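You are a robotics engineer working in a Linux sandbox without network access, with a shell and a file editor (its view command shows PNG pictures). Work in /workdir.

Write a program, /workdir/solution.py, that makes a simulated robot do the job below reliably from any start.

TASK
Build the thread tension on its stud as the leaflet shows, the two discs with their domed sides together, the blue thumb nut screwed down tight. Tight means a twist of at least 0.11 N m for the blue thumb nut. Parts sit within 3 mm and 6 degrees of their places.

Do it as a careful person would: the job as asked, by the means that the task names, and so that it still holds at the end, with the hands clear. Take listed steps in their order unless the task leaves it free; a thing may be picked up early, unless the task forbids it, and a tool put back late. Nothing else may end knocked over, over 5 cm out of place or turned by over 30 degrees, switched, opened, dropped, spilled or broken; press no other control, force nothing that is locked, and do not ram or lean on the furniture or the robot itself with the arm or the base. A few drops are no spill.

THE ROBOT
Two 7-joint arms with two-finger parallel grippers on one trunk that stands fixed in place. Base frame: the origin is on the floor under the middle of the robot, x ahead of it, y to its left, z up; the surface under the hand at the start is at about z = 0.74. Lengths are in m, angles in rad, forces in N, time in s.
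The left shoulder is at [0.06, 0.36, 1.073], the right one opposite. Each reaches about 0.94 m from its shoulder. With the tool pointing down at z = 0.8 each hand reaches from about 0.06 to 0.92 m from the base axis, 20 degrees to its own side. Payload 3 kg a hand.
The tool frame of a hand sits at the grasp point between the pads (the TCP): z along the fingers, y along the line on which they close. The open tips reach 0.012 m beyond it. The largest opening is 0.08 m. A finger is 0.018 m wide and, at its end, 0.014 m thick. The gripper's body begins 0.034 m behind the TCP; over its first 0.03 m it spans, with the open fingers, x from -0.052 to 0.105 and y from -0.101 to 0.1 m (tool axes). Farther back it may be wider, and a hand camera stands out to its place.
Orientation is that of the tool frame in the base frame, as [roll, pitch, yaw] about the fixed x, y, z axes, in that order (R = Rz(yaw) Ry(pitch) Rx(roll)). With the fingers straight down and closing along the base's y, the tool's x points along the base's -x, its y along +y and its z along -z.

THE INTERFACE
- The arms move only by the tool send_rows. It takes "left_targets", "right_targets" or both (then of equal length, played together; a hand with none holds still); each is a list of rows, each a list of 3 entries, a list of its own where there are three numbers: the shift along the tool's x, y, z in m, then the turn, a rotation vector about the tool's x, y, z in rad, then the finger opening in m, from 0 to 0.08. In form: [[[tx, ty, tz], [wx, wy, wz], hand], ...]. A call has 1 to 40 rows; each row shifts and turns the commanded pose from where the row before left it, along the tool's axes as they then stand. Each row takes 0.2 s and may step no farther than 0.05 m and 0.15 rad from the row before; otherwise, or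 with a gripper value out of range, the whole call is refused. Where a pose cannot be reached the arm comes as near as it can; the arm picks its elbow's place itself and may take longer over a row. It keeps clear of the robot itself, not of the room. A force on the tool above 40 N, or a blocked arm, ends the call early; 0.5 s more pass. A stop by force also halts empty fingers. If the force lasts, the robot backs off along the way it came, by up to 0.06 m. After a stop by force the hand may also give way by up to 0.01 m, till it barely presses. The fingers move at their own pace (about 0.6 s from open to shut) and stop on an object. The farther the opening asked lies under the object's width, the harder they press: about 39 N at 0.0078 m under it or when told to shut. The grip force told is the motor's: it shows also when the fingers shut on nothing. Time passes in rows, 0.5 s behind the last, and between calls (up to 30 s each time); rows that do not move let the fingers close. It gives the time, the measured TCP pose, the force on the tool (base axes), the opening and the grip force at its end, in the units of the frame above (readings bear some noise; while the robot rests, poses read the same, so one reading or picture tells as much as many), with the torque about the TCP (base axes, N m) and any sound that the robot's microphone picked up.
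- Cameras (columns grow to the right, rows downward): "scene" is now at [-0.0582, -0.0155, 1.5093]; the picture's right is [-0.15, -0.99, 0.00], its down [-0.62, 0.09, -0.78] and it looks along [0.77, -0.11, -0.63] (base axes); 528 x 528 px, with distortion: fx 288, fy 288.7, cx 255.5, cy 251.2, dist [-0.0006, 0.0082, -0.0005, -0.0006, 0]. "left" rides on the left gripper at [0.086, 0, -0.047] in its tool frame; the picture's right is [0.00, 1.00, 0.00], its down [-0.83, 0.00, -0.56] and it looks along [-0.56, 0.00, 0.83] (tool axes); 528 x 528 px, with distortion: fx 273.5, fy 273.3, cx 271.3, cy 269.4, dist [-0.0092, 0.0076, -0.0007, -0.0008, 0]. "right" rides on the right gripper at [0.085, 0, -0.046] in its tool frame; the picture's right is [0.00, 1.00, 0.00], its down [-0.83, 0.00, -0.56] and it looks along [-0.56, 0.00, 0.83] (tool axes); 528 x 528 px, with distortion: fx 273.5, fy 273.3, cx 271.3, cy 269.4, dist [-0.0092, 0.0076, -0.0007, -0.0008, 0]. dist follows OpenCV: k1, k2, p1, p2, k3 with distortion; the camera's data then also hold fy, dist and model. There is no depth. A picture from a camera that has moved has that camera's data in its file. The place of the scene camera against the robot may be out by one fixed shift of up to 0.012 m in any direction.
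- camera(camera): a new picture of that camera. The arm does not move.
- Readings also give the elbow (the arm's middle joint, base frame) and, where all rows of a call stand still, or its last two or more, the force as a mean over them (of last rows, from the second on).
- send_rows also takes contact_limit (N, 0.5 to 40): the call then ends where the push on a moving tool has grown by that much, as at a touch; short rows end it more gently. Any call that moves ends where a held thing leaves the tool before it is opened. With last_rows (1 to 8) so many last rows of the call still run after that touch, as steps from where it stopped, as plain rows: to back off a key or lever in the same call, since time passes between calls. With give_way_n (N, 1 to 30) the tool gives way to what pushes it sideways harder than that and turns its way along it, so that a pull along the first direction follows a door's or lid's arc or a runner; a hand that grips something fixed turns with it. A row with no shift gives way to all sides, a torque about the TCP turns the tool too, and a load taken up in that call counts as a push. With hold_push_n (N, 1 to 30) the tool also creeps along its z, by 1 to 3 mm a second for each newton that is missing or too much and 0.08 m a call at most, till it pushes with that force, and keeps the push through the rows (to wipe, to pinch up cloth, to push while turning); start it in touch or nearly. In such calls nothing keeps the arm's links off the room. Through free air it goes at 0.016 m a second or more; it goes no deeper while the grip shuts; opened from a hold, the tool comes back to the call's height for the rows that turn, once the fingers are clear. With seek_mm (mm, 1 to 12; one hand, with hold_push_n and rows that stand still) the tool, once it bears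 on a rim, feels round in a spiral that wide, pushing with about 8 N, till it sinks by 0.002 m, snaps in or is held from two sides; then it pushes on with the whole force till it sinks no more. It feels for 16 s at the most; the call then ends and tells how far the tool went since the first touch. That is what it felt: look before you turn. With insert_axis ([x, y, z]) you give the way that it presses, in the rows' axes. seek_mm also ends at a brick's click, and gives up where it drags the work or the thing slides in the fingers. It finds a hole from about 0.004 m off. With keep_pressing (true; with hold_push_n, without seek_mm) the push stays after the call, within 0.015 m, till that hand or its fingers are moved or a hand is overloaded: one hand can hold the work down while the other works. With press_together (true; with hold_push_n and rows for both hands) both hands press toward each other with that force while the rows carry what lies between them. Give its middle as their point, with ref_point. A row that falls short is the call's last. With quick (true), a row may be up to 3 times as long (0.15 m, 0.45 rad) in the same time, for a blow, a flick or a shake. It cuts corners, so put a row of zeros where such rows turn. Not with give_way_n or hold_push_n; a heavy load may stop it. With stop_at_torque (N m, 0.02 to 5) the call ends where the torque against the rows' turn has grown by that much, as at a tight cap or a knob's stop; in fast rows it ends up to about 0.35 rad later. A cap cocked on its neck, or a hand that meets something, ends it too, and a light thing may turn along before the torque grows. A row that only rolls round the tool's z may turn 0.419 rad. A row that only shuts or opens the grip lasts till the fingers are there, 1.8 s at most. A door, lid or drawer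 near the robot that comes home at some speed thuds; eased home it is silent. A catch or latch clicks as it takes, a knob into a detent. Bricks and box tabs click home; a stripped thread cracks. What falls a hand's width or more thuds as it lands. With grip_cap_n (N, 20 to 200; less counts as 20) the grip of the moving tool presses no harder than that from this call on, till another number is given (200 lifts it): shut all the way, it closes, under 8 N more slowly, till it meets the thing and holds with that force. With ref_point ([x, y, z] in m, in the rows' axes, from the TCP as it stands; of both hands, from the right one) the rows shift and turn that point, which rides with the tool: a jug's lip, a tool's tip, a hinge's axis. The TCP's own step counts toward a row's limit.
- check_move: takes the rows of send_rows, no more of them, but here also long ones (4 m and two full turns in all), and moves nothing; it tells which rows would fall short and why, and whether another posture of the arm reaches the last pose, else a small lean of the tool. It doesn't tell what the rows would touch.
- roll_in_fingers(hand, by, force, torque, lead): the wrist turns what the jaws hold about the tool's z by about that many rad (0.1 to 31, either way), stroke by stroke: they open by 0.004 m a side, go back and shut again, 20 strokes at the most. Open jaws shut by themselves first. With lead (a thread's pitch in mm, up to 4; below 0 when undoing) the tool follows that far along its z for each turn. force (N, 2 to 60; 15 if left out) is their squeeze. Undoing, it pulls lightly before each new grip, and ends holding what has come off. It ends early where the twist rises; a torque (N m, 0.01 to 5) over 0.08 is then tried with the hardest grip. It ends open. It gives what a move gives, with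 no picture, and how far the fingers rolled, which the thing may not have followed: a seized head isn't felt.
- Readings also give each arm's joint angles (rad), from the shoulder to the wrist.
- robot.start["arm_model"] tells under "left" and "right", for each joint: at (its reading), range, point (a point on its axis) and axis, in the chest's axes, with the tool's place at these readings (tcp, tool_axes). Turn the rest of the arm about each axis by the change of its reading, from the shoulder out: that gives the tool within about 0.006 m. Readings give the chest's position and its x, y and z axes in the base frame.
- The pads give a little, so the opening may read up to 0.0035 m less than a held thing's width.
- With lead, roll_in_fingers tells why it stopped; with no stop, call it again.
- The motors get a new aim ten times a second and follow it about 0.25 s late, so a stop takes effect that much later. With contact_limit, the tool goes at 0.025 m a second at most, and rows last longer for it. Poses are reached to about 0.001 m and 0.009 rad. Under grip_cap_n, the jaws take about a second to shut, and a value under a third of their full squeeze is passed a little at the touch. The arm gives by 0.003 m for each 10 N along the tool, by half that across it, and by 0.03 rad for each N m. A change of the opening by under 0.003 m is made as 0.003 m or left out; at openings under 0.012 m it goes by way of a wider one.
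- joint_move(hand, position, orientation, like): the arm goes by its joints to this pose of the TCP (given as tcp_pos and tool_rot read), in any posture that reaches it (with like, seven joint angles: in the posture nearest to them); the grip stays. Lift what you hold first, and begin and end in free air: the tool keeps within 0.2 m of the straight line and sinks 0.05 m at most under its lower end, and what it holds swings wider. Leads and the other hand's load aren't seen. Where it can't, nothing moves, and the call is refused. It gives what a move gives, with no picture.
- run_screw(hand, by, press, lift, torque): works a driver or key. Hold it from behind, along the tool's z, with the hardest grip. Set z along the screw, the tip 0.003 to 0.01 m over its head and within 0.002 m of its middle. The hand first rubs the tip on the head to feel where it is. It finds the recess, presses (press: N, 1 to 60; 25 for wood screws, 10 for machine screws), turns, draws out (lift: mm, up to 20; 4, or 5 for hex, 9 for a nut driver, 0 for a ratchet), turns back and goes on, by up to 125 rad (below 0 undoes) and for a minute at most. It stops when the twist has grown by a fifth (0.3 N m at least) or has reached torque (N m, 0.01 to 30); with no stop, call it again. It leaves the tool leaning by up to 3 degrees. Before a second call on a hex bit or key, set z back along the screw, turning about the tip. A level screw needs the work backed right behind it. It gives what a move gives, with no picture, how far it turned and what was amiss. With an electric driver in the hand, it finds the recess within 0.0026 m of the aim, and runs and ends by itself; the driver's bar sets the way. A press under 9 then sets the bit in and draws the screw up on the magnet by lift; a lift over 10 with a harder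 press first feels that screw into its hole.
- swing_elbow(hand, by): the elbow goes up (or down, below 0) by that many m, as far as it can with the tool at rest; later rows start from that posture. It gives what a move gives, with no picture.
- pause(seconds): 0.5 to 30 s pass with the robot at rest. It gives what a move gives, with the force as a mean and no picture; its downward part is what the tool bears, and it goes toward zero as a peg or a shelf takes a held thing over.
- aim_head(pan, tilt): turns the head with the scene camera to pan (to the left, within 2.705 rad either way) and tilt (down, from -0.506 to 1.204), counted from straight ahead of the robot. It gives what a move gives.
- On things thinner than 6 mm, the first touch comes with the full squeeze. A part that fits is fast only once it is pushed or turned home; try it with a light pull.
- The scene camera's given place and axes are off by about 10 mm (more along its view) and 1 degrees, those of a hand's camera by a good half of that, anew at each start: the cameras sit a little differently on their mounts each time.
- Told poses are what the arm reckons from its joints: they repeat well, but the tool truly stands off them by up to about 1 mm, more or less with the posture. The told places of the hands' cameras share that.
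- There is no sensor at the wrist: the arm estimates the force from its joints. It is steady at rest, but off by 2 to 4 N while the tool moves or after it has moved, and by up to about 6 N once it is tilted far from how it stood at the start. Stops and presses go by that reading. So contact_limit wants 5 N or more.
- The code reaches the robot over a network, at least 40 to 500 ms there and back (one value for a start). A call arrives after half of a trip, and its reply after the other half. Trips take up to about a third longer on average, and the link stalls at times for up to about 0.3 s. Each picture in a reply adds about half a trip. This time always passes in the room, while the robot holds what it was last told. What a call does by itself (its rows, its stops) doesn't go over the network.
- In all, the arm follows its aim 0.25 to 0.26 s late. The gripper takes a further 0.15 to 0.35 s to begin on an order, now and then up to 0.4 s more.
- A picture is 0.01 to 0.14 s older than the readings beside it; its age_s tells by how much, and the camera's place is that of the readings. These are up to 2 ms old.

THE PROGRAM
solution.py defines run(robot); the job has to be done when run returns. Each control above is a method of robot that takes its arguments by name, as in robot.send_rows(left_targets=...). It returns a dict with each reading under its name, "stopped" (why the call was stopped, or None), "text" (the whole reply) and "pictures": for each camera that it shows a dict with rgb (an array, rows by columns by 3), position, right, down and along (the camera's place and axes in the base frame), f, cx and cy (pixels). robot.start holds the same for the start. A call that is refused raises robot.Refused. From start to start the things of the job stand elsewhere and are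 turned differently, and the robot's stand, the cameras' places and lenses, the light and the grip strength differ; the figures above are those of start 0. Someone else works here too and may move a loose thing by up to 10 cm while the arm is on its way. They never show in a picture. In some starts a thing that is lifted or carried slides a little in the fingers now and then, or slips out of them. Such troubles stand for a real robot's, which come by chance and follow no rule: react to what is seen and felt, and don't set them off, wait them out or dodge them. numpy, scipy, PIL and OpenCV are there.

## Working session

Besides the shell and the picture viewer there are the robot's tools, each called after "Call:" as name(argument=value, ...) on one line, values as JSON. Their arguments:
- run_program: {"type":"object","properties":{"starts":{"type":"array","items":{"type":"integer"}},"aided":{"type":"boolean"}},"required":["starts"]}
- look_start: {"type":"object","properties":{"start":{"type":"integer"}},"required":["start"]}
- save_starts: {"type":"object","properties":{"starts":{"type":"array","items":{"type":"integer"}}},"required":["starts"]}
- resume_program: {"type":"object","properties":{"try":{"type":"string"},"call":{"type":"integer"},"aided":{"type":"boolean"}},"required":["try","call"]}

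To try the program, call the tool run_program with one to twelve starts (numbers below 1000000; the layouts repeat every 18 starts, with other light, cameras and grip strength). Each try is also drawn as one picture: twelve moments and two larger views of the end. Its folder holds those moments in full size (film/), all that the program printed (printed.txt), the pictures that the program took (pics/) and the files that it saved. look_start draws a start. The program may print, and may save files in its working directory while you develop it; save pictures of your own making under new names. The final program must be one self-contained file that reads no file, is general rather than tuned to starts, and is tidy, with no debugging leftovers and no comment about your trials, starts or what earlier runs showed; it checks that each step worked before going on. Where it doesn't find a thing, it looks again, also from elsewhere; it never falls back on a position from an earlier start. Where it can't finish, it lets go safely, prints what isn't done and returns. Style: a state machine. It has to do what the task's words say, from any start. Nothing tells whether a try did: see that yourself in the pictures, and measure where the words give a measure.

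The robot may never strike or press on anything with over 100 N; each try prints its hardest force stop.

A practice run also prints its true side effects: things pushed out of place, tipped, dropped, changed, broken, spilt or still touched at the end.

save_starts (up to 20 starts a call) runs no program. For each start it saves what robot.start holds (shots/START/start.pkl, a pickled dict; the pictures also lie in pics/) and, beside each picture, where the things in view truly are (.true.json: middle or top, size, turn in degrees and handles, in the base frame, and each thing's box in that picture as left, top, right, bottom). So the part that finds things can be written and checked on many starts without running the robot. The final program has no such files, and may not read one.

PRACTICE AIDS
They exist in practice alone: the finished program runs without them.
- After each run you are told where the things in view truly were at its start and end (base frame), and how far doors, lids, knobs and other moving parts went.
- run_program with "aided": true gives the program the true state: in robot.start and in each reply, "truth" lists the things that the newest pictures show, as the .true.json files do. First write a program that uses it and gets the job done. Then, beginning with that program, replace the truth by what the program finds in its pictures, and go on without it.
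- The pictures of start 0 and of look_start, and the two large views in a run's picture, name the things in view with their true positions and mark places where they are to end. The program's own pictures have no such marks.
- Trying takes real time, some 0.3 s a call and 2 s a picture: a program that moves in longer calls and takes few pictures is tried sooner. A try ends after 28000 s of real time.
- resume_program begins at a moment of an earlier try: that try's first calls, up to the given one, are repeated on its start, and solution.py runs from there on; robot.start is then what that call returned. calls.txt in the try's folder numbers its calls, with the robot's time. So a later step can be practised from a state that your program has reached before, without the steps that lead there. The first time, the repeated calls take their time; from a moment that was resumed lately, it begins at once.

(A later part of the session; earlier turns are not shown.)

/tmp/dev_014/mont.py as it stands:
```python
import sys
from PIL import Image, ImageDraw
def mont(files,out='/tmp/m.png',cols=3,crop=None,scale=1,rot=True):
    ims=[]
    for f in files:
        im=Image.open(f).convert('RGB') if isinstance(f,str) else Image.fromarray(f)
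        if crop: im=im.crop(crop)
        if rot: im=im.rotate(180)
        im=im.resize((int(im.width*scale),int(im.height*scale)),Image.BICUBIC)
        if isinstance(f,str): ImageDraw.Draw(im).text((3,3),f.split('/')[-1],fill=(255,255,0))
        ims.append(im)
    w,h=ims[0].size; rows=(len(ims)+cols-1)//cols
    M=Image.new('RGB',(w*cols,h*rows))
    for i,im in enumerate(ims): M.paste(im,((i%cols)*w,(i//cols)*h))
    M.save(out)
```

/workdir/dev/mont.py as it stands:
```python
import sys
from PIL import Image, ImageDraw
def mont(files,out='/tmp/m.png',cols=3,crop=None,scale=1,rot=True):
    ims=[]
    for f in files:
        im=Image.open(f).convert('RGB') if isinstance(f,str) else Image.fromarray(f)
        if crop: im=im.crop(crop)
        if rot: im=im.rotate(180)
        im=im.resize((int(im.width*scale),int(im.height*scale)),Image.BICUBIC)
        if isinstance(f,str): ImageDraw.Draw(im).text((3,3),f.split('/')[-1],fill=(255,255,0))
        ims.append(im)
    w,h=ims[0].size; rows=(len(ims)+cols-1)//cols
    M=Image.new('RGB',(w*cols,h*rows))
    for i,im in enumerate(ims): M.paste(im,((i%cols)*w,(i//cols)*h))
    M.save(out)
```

```bash
cd /workdir; sed -n 520,1020p solution.py
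```

```text
            for cell in peaks(score, 0.2)]


def part_outlines(view, part, guess, pose_of=lambda x: x):
    """A part's silhouette and the rings on the side that shows. pose_of gives its pose from the parameters."""
    def outline(profile, lines):
        points = rings(profile)
        return Outline(view, lambda x: view.pixels(part.placed(points, pose_of(x))), lines, view.hand_mask)
    facing = facing_of(view, pose_of(guess))
    creases = part.upper if facing > 0.25 else part.lower if facing < -0.25 else ()
    return [outline(part.profile, silhouette)] + [outline([crease], closed_line) for crease in creases]


def facing_of(view, pose):
    """From 1 where the camera sees a part from straight above it to -1 from straight below."""
    return unit(pose[3:6]) @ unit(view.camera()[1] - pose[:3])


def coil_match(view, pose):
    """How well the picture's grain runs along the coils of a spring in this pose, from 0 to 1."""
    points, axis = SPRING.placed(COILS, pose), unit(pose[3:])
    sight, along = view.camera()[1] - pose[:3], np.cross(axis, points - pose[:3])
    facing = facing_of(view, pose)
    end, mouth = SPRING.on_axis(pose, SPRING.height * (facing > 0)), 0.006 if facing > 0 else 0.01
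    through_mouth = points - end - np.outer((points - end) @ axis / (sight @ axis + 1e-9), sight)
    shown = (np.cross(along, axis) @ sight > -0.002 * axis @ sight) | (np.linalg.norm(through_mouth, axis=1) < mouth)
    pixels = view.pixels(points[shown])
    run = view.pixels(points[shown] + 0.01 * along[shown]) - pixels
    slope = sample(view.slopes, pixels)
    astray = ((slope * run).sum(1) ** 2 / ((run ** 2).sum(1) + 1e-12)).sum() / ((slope ** 2).sum() + 1e-9)
    return ramp(astray, 0.65, 0.18)


def likeness(view, part, pose):
    """How well the part's material fills its silhouette without spilling over it, from 0 to 1."""
    rim, outward, _ = part_outlines(view, part, pose)[0].trace(pose, gap=3)
    if len(rim) < 8:
        return 0.0
    if part.colour == "steel" and np.linalg.norm(pose[:3] - view.tcp) < 0.025:     # there it mirrors the dark hand
        return 1.0
    colour, spokes = view.colours[part.colour], rim - view.pixels(pose[:3])
    inside = np.mean([sample(colour, rim - spokes * depth) for depth in (0.2, 0.3, 0.4, 0.5)])
    spill = sample(colour, rim + 2.5 * outward) - sample(colour, rim + 2.5 * outward + 0.5 * spokes)
    return min(1, 1.5 * inside) * (1 - spill.clip(0).mean()) * (coil_match(view, pose) if part is SPRING else 1)


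def search(view, part, guess, span):
    """The guess, shifted sideways by up to span to where it suits the edges best, and how well it does."""
    reach = span * view.focal[0] / np.linalg.norm(guess[:3] - view.camera()[1])
    across = np.c_[view.camera()[0].T[:2], np.zeros((2, 3))]
    pose, score = slide(part_outlines(view, part, guess), guess, across, int(reach) + 1)
    return pose, score * likeness(view, part, pose)


def sightings_by_shape(view, part, base):
    """Places on and around the base where the part's outline shows, each with its score."""
    grid = [[x, y, 0 if abs(x) < 0.03 and abs(y) < 0.048 else TABLE_Z - PLATE_Z]
            for x in np.linspace(-0.06, 0.06, 6) for y in np.linspace(-0.084, 0.084, 8)]
    axes = [UP, -UP, *axes_leaning(SPRING_LEAN, 8)] if part is SPRING else [UP]
    found = [search(view, part, np.r_[place + UP * part.height / 2, axis], 0.013)
             for place in posed(np.array(grid), base) for axis in axes]
    return [(pose[:3], score) for pose, score in sorted(found, key=lambda entry: -entry[1])[:4] if score > 0.4]


def fit_part(view, part, guess, spread, pose_of=lambda x: x):
    x, support = fit(part_outlines(view, part, guess, pose_of), guess, spread, reaches=(3, 2, 1.5, 1.5))
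    return np.r_[x[:3], unit(x[3:])], (support[0] + support.mean()) / 2 * likeness(view, part, pose_of(x))


def locate(view, part, guess, span):
    """The pose of a part whose height and lean are known, within span of the guess, and how sure that is."""
    place = view.along_sight(search(view, part, guess, span)[0][:3], guess[2])
    return fit_part(view, part, np.r_[place, guess[3:]], [0.01, 0.01, 0.0005] + [1e-4] * 3)


def find_in_hand(view, part, before):
    """The held part's pose in tool axes, and how sure that is. It may have slid or tipped since it stood at before."""
    unmoved = fit_part(view, part, before, [0.0004, 0.0003, 0.0004, 0.02, 0.005, 0.02], view.pose_from_tool)
    if unmoved[1] > 0.9:
        return unmoved
    guesses = [np.r_[before[:3] + [x, 0, z], turn("y", lean) @ before[3:]] for x in (-0.003, 0, 0.003)
               for z in np.arange(-0.006, 0.0065, 0.002) for lean in (-0.25, 0, 0.25)]
    slid, sureness = surest(fit_part(view, part, guess, [0.002, 0.0003, 0.002, 0.15, 0.01, 0.15], view.pose_from_tool)
                            for guess in guesses)
    shift = apart(*(view.pixels(view.from_tool(pose[:3])) for pose in (slid, unmoved[0])))
    if shift < 1.5 and angle_between(slid[3:], unmoved[0][3:]) < 0.08:      # one picture tells little of depth
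        return unmoved
    doubt = 0.5 if part is SPRING else 0.87     # among the spring's coils, a wrong outline finds edges too
    return surest([unmoved, (slid, sureness * doubt)])


def crossing(views, points):
    """Where the sight lines to these points, one from each view, come nearest to each other."""
    places = [view.camera()[1] for view in views]
    squares = [np.eye(3) - np.outer(*[unit(point[:3] - place)] * 2) for point, place in zip(points, places)]
    return np.linalg.solve(sum(squares), sum(square @ place for square, place in zip(squares, places)))


def fit_to_both(views, part, start, spread):
    """A pose fitted to two views, of which the first may be a little off, and how sure that is."""
    start = np.r_[start, 0, 0]
    first = part_outlines(views[0], part, start, lambda x: x[:6] + np.r_[x[6:], 0, 0, 0, 0])
    second = part_outlines(views[1], part, start)
    x, support = fit(first + second, start, list(spread) + [0.0007] * 2)
    pose, colour = np.r_[x[:3], unit(x[3:6])], np.mean([likeness(view, part, x[:6]) for view in views])
    edges = np.mean([0.8 * shares[0] + 0.2 * shares.mean() for shares in np.split(support, [len(first)])])
    return pose, colour * edges * np.exp(-(np.linalg.norm(x[6:]) / 0.006) ** 2)


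def axes_leaning(lean, count):
    return rings([(np.sin(lean), np.cos(lean))], count)


def resting_poses(views, part, place, rise, axes):
    """How well the part suits two views, with each of these axes and its middle that far above what bears it."""
    for view, z, axis in product(views, np.add(LEVELS, rise), axes):
        seen, _ = search(view, part, np.r_[views[0].along_sight(place[:3], z), axis], 1.1 * part.radius)
        start = np.r_[view.along_sight(seen[:3], z), axis]
        pose, sureness = fit_to_both(views, part, start, [0.004, 0.004] + [1e-5] * 4)
        yield np.r_[pose[:2], z, axis], sureness


def leaning_poses(views, part, place):
    """The same for the likeliest poses at any height and lean."""
    axes = [axis for lean in np.arange(0, np.pi if part in (SPRING, NUT) else 1.3, 0.3)
            for axis in axes_leaning(lean, max(1, int(14 * np.sin(lean) ** 0.5)))]
    found = [search(views[0], part, np.r_[views[0].along_sight(place[:3], z), axis], 0.012)
             for z in (BOARD_Z, PEG_Z + 0.003, max(place[2], PLATE_Z + 0.007)) for axis in axes]
    for guess, _ in sorted(found, key=lambda entry: -entry[1])[:12]:
        middle = crossing(views, [guess, search(views[1], part, guess, 0.012)[0]])
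        if TABLE_Z - 0.003 < middle[2] < TIP_Z + 0.015:
            yield fit_to_both(views, part, np.r_[middle, guess[3:]], [0.004] * 3 + [0.2] * 3)


def settled(part, pose):
    """The pose, made level where it is nearly so and nearly at the height of something that could bear it."""
    z = min(np.add(LEVELS, part.height / 2), key=lambda z: abs(z - pose[2]))
    return np.r_[pose[:2], z, UP * np.sign(pose[5])] if abs(pose[5]) > 0.98 and abs(z - pose[2]) < 0.004 else pose


def hole_rise(view, part, pose):
    """How far a tension disc's hole seems to stand above its rim: some 2 mm more on the domed side than on the back."""
    def light(radius, rise):
        ring = rings([(radius, DOME_UP.upper[0][1] + rise)])
        return sample(view.shades, view.pixels(DOME_UP.placed(ring, disc)))[:, 0]
    axis = pose[3:] * np.sign(facing_of(view, pose))
    disc = np.r_[part.on_axis(pose, part.girth) + axis * (DOME_UP.height / 2 - DOME_UP.girth), axis]
    disc, _ = search(view, DOME_UP, disc, 0.003)
    disc, _ = fit(part_outlines(view, DOME_UP, disc)[:1], disc, [0.003, 0.003, 0.001] + [1e-4] * 3, reaches=(3, 2, 1.5))
    return max(np.arange(-0.002, 0.0046, 0.0001),
               key=lambda rise: np.sqrt(abs(light(0.0048, rise) - light(0.0032, rise))).mean())


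def shows_other_side(views, part, pose, least_rise):
    """Whether the part is a disc that lies the other way up than its pose says."""
    if part.colour != "steel":
        return False
    dome_on_top = sum((hole_rise(view, part, pose) - least_rise) * facing_of(view, pose) for view in views) > 0
    return dome_on_top != (part is DOME_UP)


def sits_at(view, part, pose):
    """Whether a close picture shows the part in this pose."""
    seen, sureness = locate(view, part, pose, 0.006)
    play = 0.004 if part is SPRING else 0.002
    return sureness > part.sure and apart(seen, pose) < play and not shows_other_side([view], part, seen, 0.0006)


def measure(views, part, place, in_the_open=False):
    """The pose of a loose part near a place, from two close views, and how sure that is."""
    found = list(resting_poses(views, part, place, part.height / 2, (UP, -UP)[:1 + part.sided]))
    if surest(found)[1] < 0.85:
        if part is SPRING:
            found += resting_poses(views, part, place, 0.009, axes_leaning(SPRING_LEAN, 24))
        doubt = 0.3 if in_the_open else 0.08    # in the open it has nothing to lean on
        found += [(settled(part, pose), sureness - doubt) for pose, sureness in leaning_poses(views, part, place)]
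    pose, sureness = surest(found)
    return flipped(pose) if shows_other_side(views, part, pose, -0.0002) else pose, sureness


# ---------------------------------------------------------------- the arms

class Blocked(Exception):
    """A hand has stopped far from where it was sent."""


class Arm:
    """One arm with its hand camera. place and axes follow the commanded pose of the tool."""

    def __init__(self, robot, side):
        self.robot, self.side, self.reply = robot, side, robot.start
        self.outward = 1 if side == "left" else -1
        self.shoulder = np.array([0.06, 0.36 * self.outward, 1.073])
        self.take_told_pose()
        self.opening, self.first_posture = 0.08, self.read("joint angles").tolist()
        picture = robot.start["pictures"][side]
        told = View(picture)
        self.mount = self.axes.T @ told.told_axes, self.axes.T @ (told.told_place - self.place)
        self.fix, self.fix_support = calibrate_on_pads(View(picture, mount=self.mount, opening=self.width))

    def read(self, name):
        return np.array(self.reply[f"{self.side}_{name}"], float)

    def told_pose(self):
        return self.read("tcp_pos"), turn("xyz", self.read("tool_rot"))

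    def take_told_pose(self):
        self.place, self.axes = self.told_pose()

    def off_from(self, place, axes):
        """How far the tool is from a pose, in m; a turn counts by its arc at the hand's camera."""
        return max(np.linalg.norm(place - self.place), 0.09 * Rotation.from_matrix(self.axes.T @ axes).magnitude())

    @property
    def width(self):
        return float(self.read("width"))

    @property
    def stance(self):
        """The place of the TCP with the hand's yaw and pitch."""
        return np.r_[self.place, np.arctan2(-self.axes[0, 1], self.axes[1, 1]), pitch_to_level(self.axes[2])]

    def on_own_side(self, stance):
        return np.multiply(stance, [1, self.outward, 1, 1, 1])

    def strain(self, stance):
        """How far a stance lies beyond the arm's reach; below 0 within it."""
        tool_z = hand_axes(*stance[3:])[:, 2]
        wrist = stance[:3] - 0.21 * tool_z - self.shoulder
        along = wrist @ tool_z
        return np.hypot(along, np.linalg.norm(wrist - along * tool_z) - 0.088) - 0.712

    def look(self):
        """A new picture. Its camera data give the tool's pose more steadily than the readings do."""
        view = View(self.robot.camera(camera=self.side)["pictures"][self.side], self.fix, self.mount, self.width)
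        self.place, self.axes = view.tcp, view.tool_axes
        return view

    def send(self, rows, **limits):
        """Plays the rows; true if they ran to their end and the tool is where it was sent."""
        for first in range(0, len(rows), 40):
            self.reply = self.robot.send_rows(**{f"{self.side}_targets": rows[first:first + 40]}, **limits)
            if self.reply["stopped"]:
                break
        if self.reply["stopped"] or self.off_from(*self.told_pose()) > 0.005:
            self.take_told_pose()
            return False
        return True

    def rows_to(self, place, axes=None, stride=0.04, swing=0.14):
        """Rows along a straight line to a pose; place and axes then stand at its end."""
        twist = np.zeros(3) if axes is None else Rotation.from_matrix(self.axes.T @ axes).as_rotvec()
        count = int(max(np.linalg.norm(place - self.place) / stride, np.linalg.norm(twist) / swing)) + 1
        start, rows = self.place, []
        for k in range(1, count + 1):
            shift = np.round(self.axes.T @ (start + (place - start) * k / count - self.place), 4)
            rows.append([shift.tolist(), (twist / count).tolist(), self.opening])
            self.place, self.axes = self.place + self.axes @ shift, self.axes @ rotvec(twist / count)
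        return rows

    def row_to_open(self, opening):
        self.opening = float(opening)
        return [[[0, 0, 0], [0, 0, 0], self.opening]]

    def move(self, place, axes=None, stride=0.03):
        return self.send(self.rows_to(place, axes, stride))

    def feel(self, place, axes=None, touch=8):
        """Moves slowly, slowest at the end, and stops where the hand touches something."""
        way = place - self.place
        nearly = place - way * 0.002 / max(np.linalg.norm(way), 0.004)
        rows = self.rows_to(nearly, axes, stride=0.004, swing=0.04) + self.rows_to(place, stride=0.0012)
        return self.send(rows, contact_limit=touch)

    def grip(self, opening, **limits):
        return self.send(self.row_to_open(opening), **limits)

    def unwind(self):
        """Takes the posture nearest to the first one, with the tool where it is."""
        self.reply = self.robot.joint_move(hand=self.side, position=self.read("tcp_pos").tolist(),
                                           orientation=self.read("tool_rot").tolist(), like=self.first_posture)
        self.take_told_pose()

    def roll(self, by, force, torque):
        """Screws what is between the fingers down by one stroke; true if the twist rose to the torque."""
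        self.reply = self.robot.roll_in_fingers(hand=self.side, by=by, force=force, torque=torque, lead=1000 * PITCH)
        self.take_told_pose()
        return "torque asked for" in (self.reply["stopped"] or "")


# ---------------------------------------------------------------- room for the hands

def face(x_from, x_to, y_from, y_to, z, gap=0.008):
    """Points that cover a rectangle across the tool's z."""
    x, y = (np.linspace(low, high, int((high - low) / gap) + 2) for low, high in ((x_from, x_to), (y_from, y_to)))
    return np.array([[a, b, z] for a in x for b in y])


TIPS = 0.0123                   # from the TCP to the finger tips
FINGER_POINTS = np.vstack([face(-0.009, 0.009, 0, thickness, z, 0.005)
                           for thickness, z in ((0.014, TIPS), (0.014, 0.003), (0.016, -0.007), (0.027, -0.02))])
HAND_POINTS = np.vstack([face(-0.022, 0.022, -0.101, 0.101, -0.034), face(-0.032, 0.032, -0.101, 0.101, -0.07, 0.02),
                         face(0, 0.106, -0.014, 0.014, -0.045), face(-0.053, 0, -0.018, 0.018, -0.043)]
                        + [face(-0.055, 0.055, -0.055, 0.055, z, 0.03) for z in (-0.1, -0.2)])
CARRY_Z = TABLE_Z + 0.06        # of the TCP: the fingers pass over the boards and what is on them
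LOOK_Z = TIP_Z + 0.032
NEAREST_X = 0.38                # nearer to the trunk, the elbow cannot bend enough
LEAFLET_SLANT = 0.45            # how far it leans away from the robot for its height


def signed_distance(mask):
    if not mask.any():
        return np.ones(MAP_SHAPE)
    return MAP_CELL * (ndimage.distance_transform_edt(~mask) - ndimage.distance_transform_edt(mask))


def hand_points(stance, opening):
    """Points of the gripper's body and of its fingers in the base frame."""
    axes = hand_axes(*stance[3:])
    return [points @ axes.T + stance[:3] for points in (HAND_POINTS, both_fingers(FINGER_POINTS, opening))]


class Room:
    """What stands on the table: the base with its stack, tall things (the leaflet), the boards and small things."""

    def __init__(self, base):
        self.base, self.stack_top = base, PLATE_Z
        self.tall, self.bare, self.flat, self.pegs = (np.zeros(MAP_SHAPE, bool) for _ in range(4))
        self.to_tall = self.to_boards = self.to_things = None

    def learn_ground(self, views, without=None):
        """Notes where these pictures show bare table or board. The body given as without counts as absent."""
        seen, bare, flat = (np.zeros(MAP_SHAPE, bool) for _ in range(3))
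        for view in views:
            seen |= (view.from_above("seen", TABLE_Z) == 1) & ~base_on_map(view, self.base, TABLE_Z)
            bare |= mean_over(view.from_above("table", TABLE_Z), annulus(0, 0.003)) > 0.5
            flat |= mean_over(view.from_above("wood", BOARD_Z), annulus(0, 0.003)) > 0.5
            if without is not None:
                bare |= widened(shadow_on_map(view, without, TABLE_Z), 0.003)
                flat |= widened(shadow_on_map(view, without, BOARD_Z), 0.003)
                seen &= widened(hull_of(map_cell(without)), 0.06)
        self.bare, self.flat = np.where(seen, bare, self.bare), np.where(seen, bare | flat, self.flat)
        off_base = ~widened(hull_of(map_cell(posed(BASE, self.base))), 0.004)
        self.to_boards = signed_distance(off_base & ~self.bare)
        self.to_things = signed_distance(off_base & ~widened(self.flat, 0.002) | self.pegs)

    def learn_peg(self, place):
        """An empty peg has the colour of its board, so it is known only by the part that was on it."""
        self.pegs |= hull_of(map_cell(rings([(0.008, 0)]) + place[:3]))

    def learn_tall_things(self, views):
        """Notes the large things that have bare table before them, which the floor has not."""
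        self.tall &= ~self.bare
        behind_table = np.logical_or.accumulate(narrowed(self.bare, 0.012)[::-1])[::-1]
        for view in views:
            patches, count = ndimage.label(large_things(view, self.base, TABLE_Z) & behind_table)
            for cells in (np.nonzero(patches == k + 1) for k in range(count)):
                if len(cells[0]) * MAP_CELL ** 2 > 0.01:
                    self.tall |= hull_of(cells)
        self.to_tall = signed_distance(self.tall) - 0.004

    def around_base(self, points):
        """For each block of the base and each point: how far beside the block it is, how far above, how far below."""
        blocks = np.array([     # middle, half sizes, corner radius, bottom, top
            (0, 0, 0.03, 0.048, 0.012, PLATE_Z - 0.008, PLATE_Z),           # plate
            (0, 0, 0.023, 0.036, 0, 0, PLATE_Z),                            # body
            (0, 0, 0.012, 0.059, 0, 0, TABLE_Z + 0.005),                    # lugs
            (0.021, -0.03, 0.005, 0.005, 0.005, PLATE_Z, PLATE_Z + 0.011),  # thread guide, at one end or the other
            (-0.021, 0.03, 0.005, 0.005, 0.005, PLATE_Z, PLATE_Z + 0.011),
            (0, 0, 0.017, 0.017, 0.017, 0, min(self.stack_top, PLATE_Z + 0.017)),   # washers and discs on the stud
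            (0, 0, 0.01, 0.01, 0.01, 0, self.stack_top),                    # spring
            (0, 0, 0.005, 0.005, 0.005, 0, TIP_Z)])[:, None]                # stud
        local = ((points - self.base[:3]) @ turn("z", self.base[3]))[:, :2]
        beyond = np.abs(local - blocks[..., :2]) - blocks[..., 2:4] + blocks[..., 4:5]
        beside = np.linalg.norm(np.maximum(beyond, 0), axis=2) + np.minimum(beyond.max(2), 0) - blocks[..., 4]
        return np.stack([beside, points[:, 2] - blocks[..., 6], blocks[..., 5] - points[:, 2]])

    def around_all(self, points):
        """The same for the table, the boards and the small things as well."""
        cells, z, far = map_cell(points), points[:, 2], np.ones(len(points))
        ground = np.array([[-far, self.to_boards[cells], self.to_things[cells]],
                           [z - TABLE_Z, z - BOARD_Z, z - PEG_Z - SPRING.height], [-far] * 3])
        return np.concatenate([self.around_base(points), ground], axis=1)

    def gap_to_base(self, points):
        return self.around_base(points).max(0).min(0)

    def beside_plate(self, points):
        return self.around_base(points)[0, 0]

    def step_from_plate(self, place):
        steps = rings([(0.007, 0)])
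        return steps[self.beside_plate(place + steps).argmax()]

    def clearance(self, points):
        """How far each of these places is from the base and the boards."""
        return np.minimum(self.to_boards[map_cell(points)], self.gap_to_base(points))

    def could_hold_loose(self, part, pose):
        """From 1 for a pose in the open to 0 for one down the stud, in the base, or among the leaflet's pictures."""
        inside = np.mean(self.gap_to_base(part.placed(rings(part.profile), pose)) < -0.002) > 0.25
        threaded = apart(pose, self.base) < 0.008 and pose[2] < TIP_Z - 0.01
        return 0.0 if inside or threaded else ramp(self.to_tall[map_cell(pose)], -0.02, 0.015)

    def gap_to_tall(self, stance):
        body = hand_points(stance, 0)[0]
        body[:, 0] -= LEAFLET_SLANT * (body[:, 2] - TABLE_Z)
        return self.to_tall[map_cell(body)].min()

    def crowding(self, stance, opening):
        """A cost that is nil where the hand is well clear of everything, grows as it nears, and leaps at a touch."""
        def cost(points, margins, scale):
            gaps = self.around_all(points)
            intrusion = (np.reshape(margins, (3, 1, 1)) - gaps).min(0).max(1).clip(0)
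            return (intrusion ** 2 / scale + 0.12 * ramp(gaps.max(0).min(1), -0.0007, -0.0025)).sum()
        body, fingers = hand_points(stance, opening)
        return (max(0, 0.01 - self.gap_to_tall(stance)) ** 2 / 0.004 + cost(body, [0.01] * 3, 0.004)
                + cost(fingers, [0.004, 0, 0.004], 0.002))

    def safe_height(self, stance, opening):
        """The least height, from that of the stance up, at which the hand and its load pass over everything low."""
        beside, above, _ = self.around_all(np.vstack(hand_points(stance, opening) + hand_points(stance, 0)[1:]))
        return max(CARRY_Z, stance[2] + max(0, 0.007 - above[beside < 0.016].min()))

    def route(self, start, end, opening, stride):
        """Stances that lead from start to end: round tall things, and over low ones."""
        def line(one, other):
            count = max(np.linalg.norm(other[:3] - one[:3]) / stride, np.linalg.norm(other[3:] - one[3:]) / 0.13)
            return np.linspace(one, other, int(count) + 2)
        way = line(start, end)
        gaps = [self.gap_to_tall(stance) for stance in way]
        if min(gaps) < min(gaps[0], gaps[-1], 0.007) - 0.002:
            corners = [np.r_[max(NEAREST_X, min(start[0], end[0]) - 0.1), stance[1:]] for stance in (start, end)]
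            way = np.vstack([line(start, corners[0]), line(*corners), line(corners[1], end)])
        heights = [self.safe_height(stance, opening) for stance in way]
        way[:, 2] = np.maximum(heights, ndimage.maximum_filter1d(np.minimum(heights, LOOK_Z), 3))
        return np.vstack([way, end])

    def way_into_open(self, place):
        """The step from a place on the table that leads clearest of the base and the boards."""
        def merit(way):
            return self.clearance(np.linspace(place + way / 6, place + way, 6)).clip(0.001, 0.03).prod()
        return max(rings([(0.045, 0)]), key=merit)

    def free_spot(self, arms):
        """A bare place on the table that these arms reach, near the base."""
        places = map_points(TABLE_Z)[::5, ::5].reshape(-1, 3)
        from_base = np.linalg.norm(places[:, :2] - self.base[:2], axis=1)
        merit = np.minimum(self.to_boards[map_cell(places)], 0.07) - 0.02 * from_base
        merit += np.minimum(self.to_tall[map_cell(places)] - 0.14, 0) + np.minimum(from_base - 0.14, 0)
        for arm in arms:
            merit += 2 * np.minimum(0.75 - np.linalg.norm(places[:, :2] - arm.shoulder[:2], axis=1), 0)
        return places[merit.argmax()]


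# ---------------------------------------------------------------- choosing stances

YAWS = np.radians(np.arange(-127.5, 128, 7.5))
PITCHES = np.radians([-45, -35, -24, -12, 0, 12, 24])    # beyond these the gripper or its camera meets the table
HOLD = 0.006                    # from the TCP to the girth of a part in the fingers


def discomfort(room, arm, stance, opening):
    """The cost of a stance for its nearness to things and to the arm's limits."""
    twist = stance[3] - np.arctan2(*(stance[:2] - arm.shoulder[:2])[::-1])
    strain = arm.strain(stance)
    return (room.crowding(stance, opening) + max(0, strain + 0.006) ** 2 / 0.004 + 0.2 * ramp(strain, 0.002, 0.008)
            + 0.002 * abs(stance[3]) + 0.2 * max(0, abs(twist) - 2.1) ** 2)


def stance_to_look(room, arm, place, earlier):
    """A stance from which the hand's camera has a free sight of a place, other than that of the earlier views."""
    def stance_for(yaw, pitch):
        tool_z = hand_axes(yaw, pitch)[:, 2]
        return np.r_[place + tool_z * (LOOK_Z - place[2]) / tool_z[2], yaw, pitch]

    def cost(stance):
        camera = stance[:3] + hand_axes(*stance[3:]) @ arm.mount[1]
        sight = np.minimum(room.gap_to_base(np.linspace(place, camera, 30)[:12]), 0.02).mean()
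        novelty = min([0.5] + [angle_between(camera - place, view.camera()[1] - place) for view in earlier])
        return discomfort(room, arm, stance, arm.opening) + 0.04 * stance[4] - sight - 0.03 * novelty
    return min((stance_for(yaw, pitch) for yaw in YAWS for pitch in PITCHES[PITCHES >= 0]), key=cost)


def stance_to_grasp(room, arm, part, pose, shunned):
    """A stance in which the fingers stand on either side of a part's girth, square to its axis.

    Where there is no room for that, a spring that lies on its side is taken by its ends.
    """
    axis = pose[3:] if pose[5] > -0.6 else -pose[3:]
    underside = part.placed(rings(part.profile), pose)[:, 2].min()
    floor = max([TABLE_Z] + [level for level in (BOARD_Z, PLATE_Z) if level < underside + 0.004])

    def option(yaw, pitch, shift=0.0, aside=0.0):
        axes = hand_axes(yaw, pitch)
        girth = (part.on_axis(pose, part.girth) - pose[:3]) @ axes
        place = pose[:3] + axes @ [girth[0] - shift, aside, girth[2] - HOLD]
        kept_back = max(0, floor - place[2] - (FINGER_POINTS @ axes[2]).min()) / np.cos(pitch)
        stance = np.r_[place - axes[:, 2] * kept_back - UP * min(kept_back, 0.0006), yaw, pitch]
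        levelling, askew = pitch_to_level(axis @ axes), 0.15 * (axis @ axes[:, 1]) ** 2
        awkwardness = askew + 0.015 * abs(levelling) + 0.08 * abs(levelling - np.clip(levelling, *PITCHES[[0, -1]]))
```

```bash
cd /workdir; sed -n 1020,1514p solution.py
```

```text
        awkwardness = askew + 0.015 * abs(levelling) + 0.08 * abs(levelling - np.clip(levelling, *PITCHES[[0, -1]]))
        if part is SPRING:
            awkwardness = min(awkwardness, 0.24 - askew + 0.015 * abs(pitch))
        poor_hold = (shift / 0.017) ** 4 + 1.5 * abs(aside) + 25 * max(0, HOLD + kept_back + 0.0018 - TIPS)
        failures = sum(1 + (abs(pitch - other[4]) < 0.1) for other in shunned if abs(np.sin(yaw - other[3])) < 0.3)
        return stance, discomfort(room, arm, stance, arm.opening) + awkwardness + poor_hold + 0.03 * failures
    options = sorted(starmap(option, product(YAWS, PITCHES)), key=lambda entry: entry[1])
    if options[0][1] > 0.004:       # in a tight spot, the part need not lie in the middle of the fingers
        options = [option(*stance[3:], shift, aside) for stance, _ in options[:80]
                   for shift in (-0.0065, -0.0035, 0, 0.0035, 0.0065) for aside in (-0.003, 0, 0.003)]
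    return min(options, key=lambda entry: entry[1])[0]


def stance_to_place(room, arm, point, place, pitch):
    """A stance of this pitch that brings a point of the tool to a place."""
    return min((np.r_[place - hand_axes(yaw, pitch) @ point, yaw, pitch] for yaw in YAWS),
               key=lambda stance: discomfort(room, arm, stance, arm.width))


def stance_to_rake(room, arm, place):
    """A stance that sets the lowest edge of the shut fingers on a place."""
    return min((stance_to_place(room, arm, [0.008 * np.sign(pitch), 0, TIPS], place, pitch) for pitch in PITCHES),
               key=lambda stance: discomfort(room, arm, stance, 0) + 0.01 * abs(stance[4]))


def stroke_at(room, place):
    """The yaws between which an upright hand can turn to and fro at this place."""
    yaws = np.arange(-1.6, 1.61, 0.05)
    gaps = np.array([room.gap_to_tall(np.r_[place, yaw, 0]) for yaw in yaws])
    best = np.argmax(np.minimum(gaps, 0.02) - 0.002 * np.abs(yaws))
    spans, _ = ndimage.label((gaps > min(0, gaps[best] - 0.012)) & (np.abs(yaws - yaws[best]) < 0.99))
    free = yaws[spans == spans[best]]
    return max(free[-1], yaws[best] + 0.25), min(free[0], yaws[best] - 0.25)


# ---------------------------------------------------------------- the job

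VANTAGES = ((0.55, 0.21, 1.08, 0, 0), (0.46, 0.34, 1.06, 0, 0), (0.64, 0.16, 1.05, 0, 0), (0.42, 0.16, 1.0, 0, 0))
PARKED = (0.38, 0.48, 1.0, 0, 0)
BEFORE_MEETING = (0.46, 0.2, 0.98, -np.pi / 4, 0)
GRIP_N = 30
NEAR_ENOUGH = 0.0026            # how far short of their place the fingers may stop and still take a part well
HOVER = 0.005                   # from the stud's tip up to the part while it is aligned
NUDGES = 0.001 * np.array([(0.2, 0), (0.8, 0), (-0.4, 0), (0.5, 0.6), (0.5, -0.6), (1.4, 0), (-1, 0), (0, 1), (0, -1)])
TIGHT = 0.2                     # N m; the task asks for 0.11 at least
MOST_SURVEYS, MOST_ATTEMPTS = 8, 30     # for one part


class State(Enum):
    SURVEY = auto()
    INSPECT = auto()
    CHOOSE = auto()
    MEASURE = auto()
    GRASP = auto()
    RAKE = auto()
    CHECK_HOLD = auto()
    TURN_OVER = auto()
    LAY_DOWN = auto()
    CARRY = auto()
    ALIGN = auto()
    THREAD = auto()
    SCREW = auto()
    RECOVER = auto()
    WITHDRAW = auto()
    DONE = auto()


class Job:
    """The state machine. Each state is the method of its name, and returns the next one."""

    def __init__(self, robot):
        self.robot = robot
        self.arms = [Arm(robot, side) for side in ("left", "right")]
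        self.arm = self.arms[0]     # the one at work
        self.room = None
        self.built = 0              # how many parts of the leaflet's order are in place
        self.survey_views = []
        self.emptied = []           # places in those pictures that parts have since been taken from
        self.target = None          # where the wanted part is thought to lie; once it is measured, its pose
        self.held = None            # its pose in tool axes while it is in the hand
        self.held_squarely = False
        self.tip = None             # of the stud, as the hand over it has measured it
        self.looks = self.misses = 0
        self.tight = False
        self.begin_part()

    def begin_part(self):
        self.leads = []             # places where it may lie, each with a score
        self.looked_at = []
        self.shunned = []           # stances in which a grasp has failed
        self.stud_views = []
        self.surveys = self.attempts = 0
        self.carried = False        # to the stud, so that it may be on it
        self.survey_is_old = False  # the part has been moved since

    def run(self):
        state = State.SURVEY
        while state is not State.DONE:
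            try:
                state = getattr(self, state.name.lower())()
            except (Blocked, self.robot.Refused) as trouble:
                print("A move has failed:", trouble)
                state = {State.RECOVER: State.WITHDRAW, State.WITHDRAW: State.DONE}.get(state, State.RECOVER)

    # ---- helpers

    @property
    def part(self):
        return LEAFLET_ORDER[self.built]

    @property
    def other_arm(self):
        return self.arms[self.arm is self.arms[0]]

    @property
    def open_width(self):
        return 2 * self.part.radius + 0.011

    @property
    def release_z(self):
        """How low the part's underside is taken on the stud; the gripper's body keeps the hand from going lower."""
        return max(TIP_Z - 0.025, self.room.stack_top + (0.002 if self.part is NUT else 0.005))

    def holding(self):
        return abs(self.arm.width - 2 * self.part.radius + 0.0015) < (0.006 if self.part is SPRING else 0.003)

    def on_peg(self, pose):
        return pose[5] ** 2 > 0.95 and abs(pose[2] - self.part.height / 2 - PEG_Z) < 0.004

    def rise(self, arm, way):
        """Comes up slowly. Where a finger or its load catches under the plate's edge, steps out from under it."""
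        top = arm.place[2] + way[2]
        for _ in range(6):
            arm.feel(arm.place + way * (top - arm.place[2]) / way[2], touch=10)
            if arm.place[2] > top - 0.005:
                return
            if arm.place[2] < PLATE_Z + 0.005 and self.room.beside_plate(arm.place[None])[0] < 0.025:
                arm.feel(arm.place - UP * 0.002 + self.room.step_from_plate(arm.place), touch=15)
        if arm is self.arm:
            self.let_go()
        raise Blocked(f"the {arm.side} hand is caught")

    def travel(self, arm, stance):
        if arm.place[2] < PLATE_Z:
            self.rise(arm, UP * (CARRY_Z - arm.place[2]))
        stride = 0.035 if self.held is None else 0.02
        way = self.room.route(arm.stance, stance, max(arm.width, arm.opening), stride) if self.room else [stance]
        arm.send([row for step in way for row in arm.rows_to(step[:3], hand_axes(*step[3:]))])
        if arm.off_from(stance[:3], hand_axes(*stance[3:])) > 0.025 and (self.held is None or self.holding()):
            raise Blocked(f"the {arm.side} hand has stopped short")

    def descend(self, stance):
        """Comes down to a stance along the fingers, as far as nothing is in the way; gives the way back."""
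        tool_z = hand_axes(*stance[3:])[:, 2]
        way_back = tool_z / tool_z[2] * max(0.025, CARRY_Z - stance[2])
        self.travel(self.arm, stance + np.r_[way_back, 0, 0])
        self.arm.feel(stance[:3], touch=6)
        return way_back

    def park(self, arm):
        if np.linalg.norm(arm.stance - arm.on_own_side(PARKED)) > 0.05:
            self.travel(arm, arm.on_own_side(PARKED))

    def reaches_stud(self, arm):
        strains = {each: each.strain(np.r_[self.room.base[:2], TIP_Z, 0, 0]) for each in self.arms}
        return strains[arm] <= max(-0.004, min(strains.values()))

    def take_arm_for(self, place):
        """Sets the arm to work that reaches both this place and the stud, or else the one nearer to the place."""
        def rank(arm):
            here, there = (arm.strain(np.r_[where, 0, 0]) for where in (place, at_height(self.room.base, TIP_Z)))
            return max(here, there) - 0.03 * (arm is self.arm) if here < 0 and self.reaches_stud(arm) else 1 + here
        self.arm = min(self.arms, key=rank)
        self.park(self.other_arm)

    def look_at(self, place, earlier=()):
        self.travel(self.arm, stance_to_look(self.room, self.arm, place[:3], earlier))
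        return self.arm.look()

    def note_sightings(self, views):
        found = [sighting for view in views for sighting in sightings(view, self.part, self.room.base)]
        self.leads += found
        return [place for place, _ in found]

    def out_of_attempts(self):
        self.attempts += 1
        if self.attempts > MOST_ATTEMPTS:
            print(f"Cannot get the {self.part.name} into its place.")
        return self.attempts > MOST_ATTEMPTS

    def let_go(self):
        self.arm.grip(self.open_width)
        self.held = None

    def after_loss(self):
        print(f"The {self.part.name} has left the fingers; looking for it.")
        self.let_go()
        self.stud_views = []
        return State.SURVEY

    # ---- states

    def survey(self):
        """Both hands look over the table, each time from somewhere else."""
        if self.surveys == MOST_SURVEYS:
            print(f"Cannot find the {self.part.name if self.room else 'stud'}.")
            return State.WITHDRAW
        vantage, self.surveys = VANTAGES[self.surveys % len(VANTAGES)], self.surveys + 1
        self.survey_views, self.leads, self.looked_at, self.emptied = [], [], [], []
        self.survey_is_old = False
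        for arm in (self.arm, self.other_arm):
            self.travel(arm, arm.on_own_side(vantage))
            arm.grip(0.08)
            view = arm.look()
            if arm.fix_support < 0.6:
                arm.fix, arm.fix_support = calibrate_on_pads(view)
                view.fix = arm.fix
            self.survey_views.append(view)
        if self.room is None:
            base, sureness = surest(map(find_base, self.survey_views))
            if sureness < 0.5:
                return State.SURVEY
            self.room = Room(base)
        self.room.learn_ground(self.survey_views)
        self.room.learn_tall_things(self.survey_views)
        self.note_sightings(self.survey_views)
        self.take_arm_for(at_height(self.room.base, TIP_Z))
        return State.INSPECT

    def inspect(self):
        """Looks at the stud from close by: does the part sit on it where the leaflet shows it, or lie near it?"""
        part, room = self.part, self.room
        view = self.look_at(at_height(room.base, room.stack_top), self.stud_views)
        top = room.stack_top + part.height
        stack = rings(((DOME_UP.radius, PLATE_Z), (DOME_UP.radius, min(top, PLATE_Z + 0.017)), (NUT.radius, top)))
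        hidden = view.hand_mask | view.covered_by([stack + at_height(room.base, 0)], 3)
        base, _, sureness = find_stud(view, room.base, min(top, TIP_Z - 0.002), hidden)
        if sureness > 0.6:
            room.base = np.r_[base[:2], PLATE_Z, base[3]]
        seat = room.stack_top + base[2] - PLATE_Z
        seated = self.carried and sits_at(view, part, part.lying(base, seat))
        if part is NUT and self.carried and not (seated and self.tight):
            if seated or any(sits_at(view, NUT, NUT.lying(base, seat + rise)) for rise in (0.003, 0.006, 0.009)):
                return State.SCREW
        if not seated:
            if self.attempts or self.surveys > 1:
                self.stud_views.append(view)
                self.note_sightings([view])
                self.leads += [(place, 0.8 * score) for place, score in sightings_by_shape(view, part, room.base)]
            if self.carried:        # it may hang askew on the tip
                self.leads.append((at_height(room.base, TIP_Z), 0.45))
            return State.CHOOSE
        print(f"The {part.name} is in place.")
        self.built, room.stack_top = self.built + 1, top
        if part is NUT:
            return State.WITHDRAW
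        self.begin_part()
        self.note_sightings(self.survey_views)
        return State.CHOOSE

    def choose(self):
        """Takes the likeliest place of the wanted part that has not been looked at yet."""
        leads = [(place, score) for place, score in self.leads if self.room.to_tall[map_cell(place)] > -0.02
                 and all(np.linalg.norm(place - other[:3]) > 0.02 for other in self.looked_at + self.emptied)]
        if not leads or self.survey_is_old:
            return State.SURVEY
        self.target, self.shunned = surest(leads)[0], []
        return State.MEASURE

    def measure(self):
        """Looks at that place from two sides, and measures how the part lies there."""
        if self.out_of_attempts():
            return State.WITHDRAW
        part, lead = self.part, self.target[:3]
        self.looked_at.append(lead)
        self.take_arm_for(lead)
        self.arm.opening = self.open_width
        views = [self.look_at(lead)]
        near = [place for place in self.note_sightings(views) if apart(place, lead) < 0.035]
        place = min(near, key=lambda place: apart(place, lead), default=lead)
        views.append(self.look_at(place, views))
        self.note_sightings(views[1:])
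        pose, sureness = measure(views, part, place, in_the_open=self.room.clearance(lead[None])[0] > 0.03)
        other_disc = part.colour == "steel" and pose[5] < 0 and self.on_peg(pose) and self.surveys < 3
        if sureness * self.room.could_hold_loose(part, pose) < part.sure or other_disc:
            return State.CHOOSE
        self.room.learn_ground(views, without=part.placed(rings(part.profile, 12), pose))
        self.emptied.append(lead)
        self.target = pose
        lies_flat = part.height < 0.005 and abs(pose[5]) > 0.9 and pose[2] < BOARD_Z
        return State.RAKE if lies_flat and len(self.shunned) > 1 else State.GRASP

    def grasp(self):
        """Sets the open fingers round the part, looks once more, shuts them and lifts."""
        part, arm, pose = self.part, self.arm, self.target
        stance = stance_to_grasp(self.room, arm, part, pose, self.shunned)
        way_back = self.descend(stance)
        shortfall = np.linalg.norm(arm.place - stance[:3])
        if shortfall < NEAR_ENOUGH:
            seen, sureness = locate(arm.look(), part, pose, 0.004)
            if sureness > 0.55 and part is not SPRING:      # the spring is measured better from above
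                pose, stance = seen, stance + np.r_[seen[:2] - pose[:2], 0, 0, 0]
            if apart(stance, arm.place) > 0.0007:
                arm.feel(at_height(stance, arm.place[2]))
            arm.grip(0, grip_cap_n=GRIP_N)
        elif len(self.shunned) > 1 and shortfall < NEAR_ENOUGH + part.height / 2:   # only its top is within reach
            arm.move(arm.place + UP * 0.001)
            arm.grip(0, grip_cap_n=GRIP_N)
        if not self.holding():
            self.shunned.append(stance)
            self.let_go()
            self.rise(arm, way_back)
            return State.MEASURE

        self.held = np.r_[(pose[:3] - arm.place) @ arm.axes, pose[3:] @ arm.axes]
        self.held_squarely = shortfall < NEAR_ENOUGH and abs(pose[5]) > np.cos(0.4 if part is SPRING else 0.1)
        self.surveys, self.survey_is_old = 0, True
        self.emptied.append(pose)
        if self.on_peg(pose):
            self.room.learn_peg(pose)
        if self.on_peg(pose) or apart(pose, self.room.base) < 0.008:
            way_back = UP * way_back[2]
        self.rise(arm, way_back)
        return State.CHECK_HOLD

    def rake(self):
        """Draws a flat part out of a spot that is too tight for open fingers, with the shut ones on top of it."""
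        arm, place = self.arm, self.target[:3]
        arm.grip(0)
        stance, way = stance_to_rake(self.room, arm, place), self.room.way_into_open(place)
        way_back = self.descend(stance)
        if arm.place[2] < stance[2] + 0.007:
            arm.send(arm.rows_to(arm.place) * 3 + arm.rows_to(arm.place + way, stride=0.003),
                     hold_push_n=5, insert_axis=(-arm.axes[2]).tolist(), contact_limit=20)
        self.rise(arm, way_back)
        self.target, self.shunned = place + 0.7 * way, []
        return State.MEASURE

    def check_hold(self):
        """Looks at what is in the fingers, and decides whether it can go on the stud as it is held."""
        part, arm = self.part, self.arm
        if not self.holding():
            print(f"The {part.name} has not come up with the hand.")
            self.shunned.append(arm.stance)
            self.let_go()
            return State.MEASURE
        if abs(self.held[4]) > 0.7:     # held by its ends
            return State.LAY_DOWN
        view = arm.look()
        self.held, sureness = find_in_hand(view, part, self.held * [1, 0, 1, 1, 0, 1])
        self.held_squarely &= sureness > 0.17
        if shows_other_side([view], part, view.pose_from_tool(self.held), 0.0011):
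            self.held, self.held_squarely = flipped(self.held), False
        upright, upside_down = self.held[5] < 0, self.held[5] > np.cos(0.1)
        if self.held_squarely and upside_down:
            return State.TURN_OVER
        return State.CARRY if self.held_squarely and upright and self.reaches_stud(arm) else State.LAY_DOWN

    def turn_over(self):
        """Passes a part that is upside down to the other hand, face to face, which turns it over."""
        giver, taker = self.arm, self.other_arm
        meeting = np.multiply(BEFORE_MEETING[:3], [1, 0, 1])
        girth = self.part.on_axis(self.held, self.part.girth)
        for arm in (giver, taker):
            self.travel(arm, arm.on_own_side(BEFORE_MEETING))
        taker.grip(self.open_width)
        for arm, point in ((giver, girth), (taker, [0, 0, 0.05])):
            axes = turn("x", -arm.outward * np.pi / 2) @ hand_axes(BEFORE_MEETING[3])
            if self.holding():
                arm.send(arm.rows_to(arm.place, axes) + arm.rows_to(meeting - axes @ point, stride=0.02))
        if self.holding() and taker.feel(meeting - taker.axes[:, 2] * HOLD):
            taker.grip(0, grip_cap_n=GRIP_N)
            if abs(taker.width - giver.width) < 0.004:
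                giver.grip(self.open_width)
                self.arm, self.held = taker, np.r_[0, 0, HOLD + self.part.girth - self.part.height / 2, -UP]
            else:
                taker.grip(self.open_width)
        for arm in (self.other_arm, self.arm):
            stance = arm.on_own_side(BEFORE_MEETING)
            arm.move(arm.place - arm.axes[:, 2] * 0.03, stride=0.008)
            arm.move(stance[:3], stride=0.02)
            arm.move(stance[:3], hand_axes(*stance[3:]))
        self.park(self.other_arm)
        return State.LAY_DOWN

    def lay_down(self):
        """Stands the held part on the bare table, as level as the hand can, where either hand can take it afresh."""
        part, arm = self.part, self.arm
        axis = self.held[3:] if self.held[5] < 0.65 else -self.held[3:]
        pitch = np.clip(pitch_to_level(axis), PITCHES[0], PITCHES[-1])
        fingers_and_part = np.vstack([FINGER_POINTS, part.placed(rings(part.profile), self.held)])
        lowest = (fingers_and_part @ hand_axes(0, pitch)[2]).min()
        spot = self.room.free_spot(self.arms)
        stance = stance_to_place(self.room, arm, np.zeros(3), spot + UP * (0.0005 - lowest), pitch)
        if self.holding():
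            self.travel(arm, np.r_[stance[:2], CARRY_Z, stance[3:]])
        if not self.holding():
            return self.after_loss()
        arm.feel(at_height(arm.place, stance[2]), touch=6)
        self.let_go()
        self.target, self.shunned = part.lying(arm.place, TABLE_Z), []
        return State.MEASURE

    def carry(self):
        """Takes the held part over the stud, level."""
        underside = self.part.on_axis(self.held, 0)
        pitch = pitch_to_level(self.held[3:])
        stance = stance_to_place(self.room, self.arm, underside, at_height(self.room.base, self.release_z), pitch)
        self.travel(self.arm, stance + np.r_[UP * (TIP_Z + 0.012 - self.release_z), 0, 0])
        self.looks = self.misses = 0
        self.carried = True
        return State.ALIGN

    def align(self):
        """Measures the part's hole and the stud's tip in one picture, and brings the one over the other."""
        part, arm, room = self.part, self.arm, self.room
        if not self.holding():
            return self.after_loss()
        view = arm.look()
        self.looks += 1
        self.held, _ = find_in_hand(view, part, self.held)
        pose, pitch = view.pose_from_tool(self.held), pitch_to_level(self.held[3:])
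        if abs(pitch - arm.stance[4]) > 0.3 or apart(pose, room.base) > 0.015:
            return State.LAY_DOWN
        hidden = view.hand_mask | view.covered_by([part.placed(rings(part.profile), pose)], 3)
        _, self.tip, _ = find_stud(view, room.base, room.stack_top, hidden)
        aim = self.tip + hand_axes(arm.stance[3]) @ np.r_[NUDGES[self.misses] * (3 if part is SPRING else 1), -HOVER]
        miss = aim - part.on_axis(pose, 0)
        leaning = abs(pitch - arm.stance[4]) > 0.05
        if np.linalg.norm(miss[:2]) < 0.0004 and abs(miss[2]) < 0.002 and not leaning or self.looks > 4:
            return State.THREAD
        axes = hand_axes(arm.stance[3], pitch if leaning else arm.stance[4])
        arm.feel(aim - axes @ part.on_axis(self.held, 0), axes)
        return State.ALIGN

    def thread(self):
        """Lowers the part onto the stud and lets it slide home; where it meets the tip, backs off for a new try."""
        part, arm = self.part, self.arm
        below_tcp = arm.axes[2] @ part.on_axis(self.held, 0)
        arm.feel(at_height(arm.place, self.release_z - below_tcp))
        depth = self.tip[2] - arm.place[2] - below_tcp
        if self.holding() and depth < (0.0024 if part is NUT else part.height + 0.002):
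            arm.move(arm.place + UP * (depth + HOVER))
            self.looks, self.misses = 0, self.misses + 1
            return State.ALIGN if self.misses < len(NUDGES) else State.LAY_DOWN
        self.let_go()
        self.stud_views = []
        return State.INSPECT

    def screw(self):
        """Turns the nut down, in strokes that keep the hand clear of the leaflet, till it is tight twice running."""
        if self.out_of_attempts():
            return State.WITHDRAW
        arm, room = self.arm, self.room
        place = at_height(room.base, room.stack_top + NUT.girth + 0.009)
        first, last = stroke_at(room, place)
        arm.opening = self.open_width
        self.travel(arm, np.r_[place[:2], LOOK_Z, first, 0])
        if not arm.feel(place):
            return State.INSPECT
        turned, tight_strokes = 0.0, 0
        while tight_strokes < 2 and turned < 9 * 2 * np.pi:
            arm.send(arm.row_to_open(self.open_width) + arm.rows_to(place, hand_axes(first), swing=0.4), grip_cap_n=200)
            tight_strokes = tight_strokes + 1 if arm.roll(first - last, GRIP_N, TIGHT) else 0
            turned += first - last
        self.tight, self.stud_views = tight_strokes == 2, []
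        if self.tight:
            print(f"The twist on the {NUT.name} has reached {TIGHT} N m.")
        return State.INSPECT

    def recover(self):
        """After a move has failed, takes both arms back and into their first posture."""
        for arm in (self.arm, self.other_arm):
            arm.take_told_pose()
            with suppress(Blocked):
                self.park(arm)
            if arm.place[2] > LOOK_Z + 0.05:
                arm.unwind()
        if self.out_of_attempts():
            return State.WITHDRAW
        return State.LAY_DOWN if self.held is not None else State.INSPECT if self.room else State.SURVEY

    def withdraw(self):
        """Takes both hands clear and tells what is left undone."""
        if self.built < len(LEAFLET_ORDER):
            print("Not done:", "; ".join(part.name for part in LEAFLET_ORDER[self.built:]))
        if self.held is not None:
            self.lay_down()
        self.park(self.arm)
        self.park(self.other_arm)
        return State.DONE


def run(robot):
    Job(robot).run()
```

```bash
cd /workdir/dev; python3 -c "
import glob
from mont import mont
fs=[sorted(glob.glob(f'../runs/043_start{s}/pics/*.png'))[-1] for s in range(200,212)]
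print(fs)
mont(fs,cols=4,crop=(130,60,410,380),scale=1.5)
"
```

```text
['../runs/043_start200/pics/254_left.png', '../runs/043_start201/pics/245_left.png', '../runs/043_start202/pics/257_right.png', '../runs/043_start203/pics/279_right.png', '../runs/043_start204/pics/244_left.png', '../runs/043_start205/pics/432_left.png', '../runs/043_start206/pics/273_left.png', '../runs/043_start207/pics/286_left.png', '../runs/043_start208/pics/310_left.png', '../runs/043_start209/pics/264_right.png', '../runs/043_start210/pics/244_left.png', '../runs/043_start211/pics/252_left.png']
```

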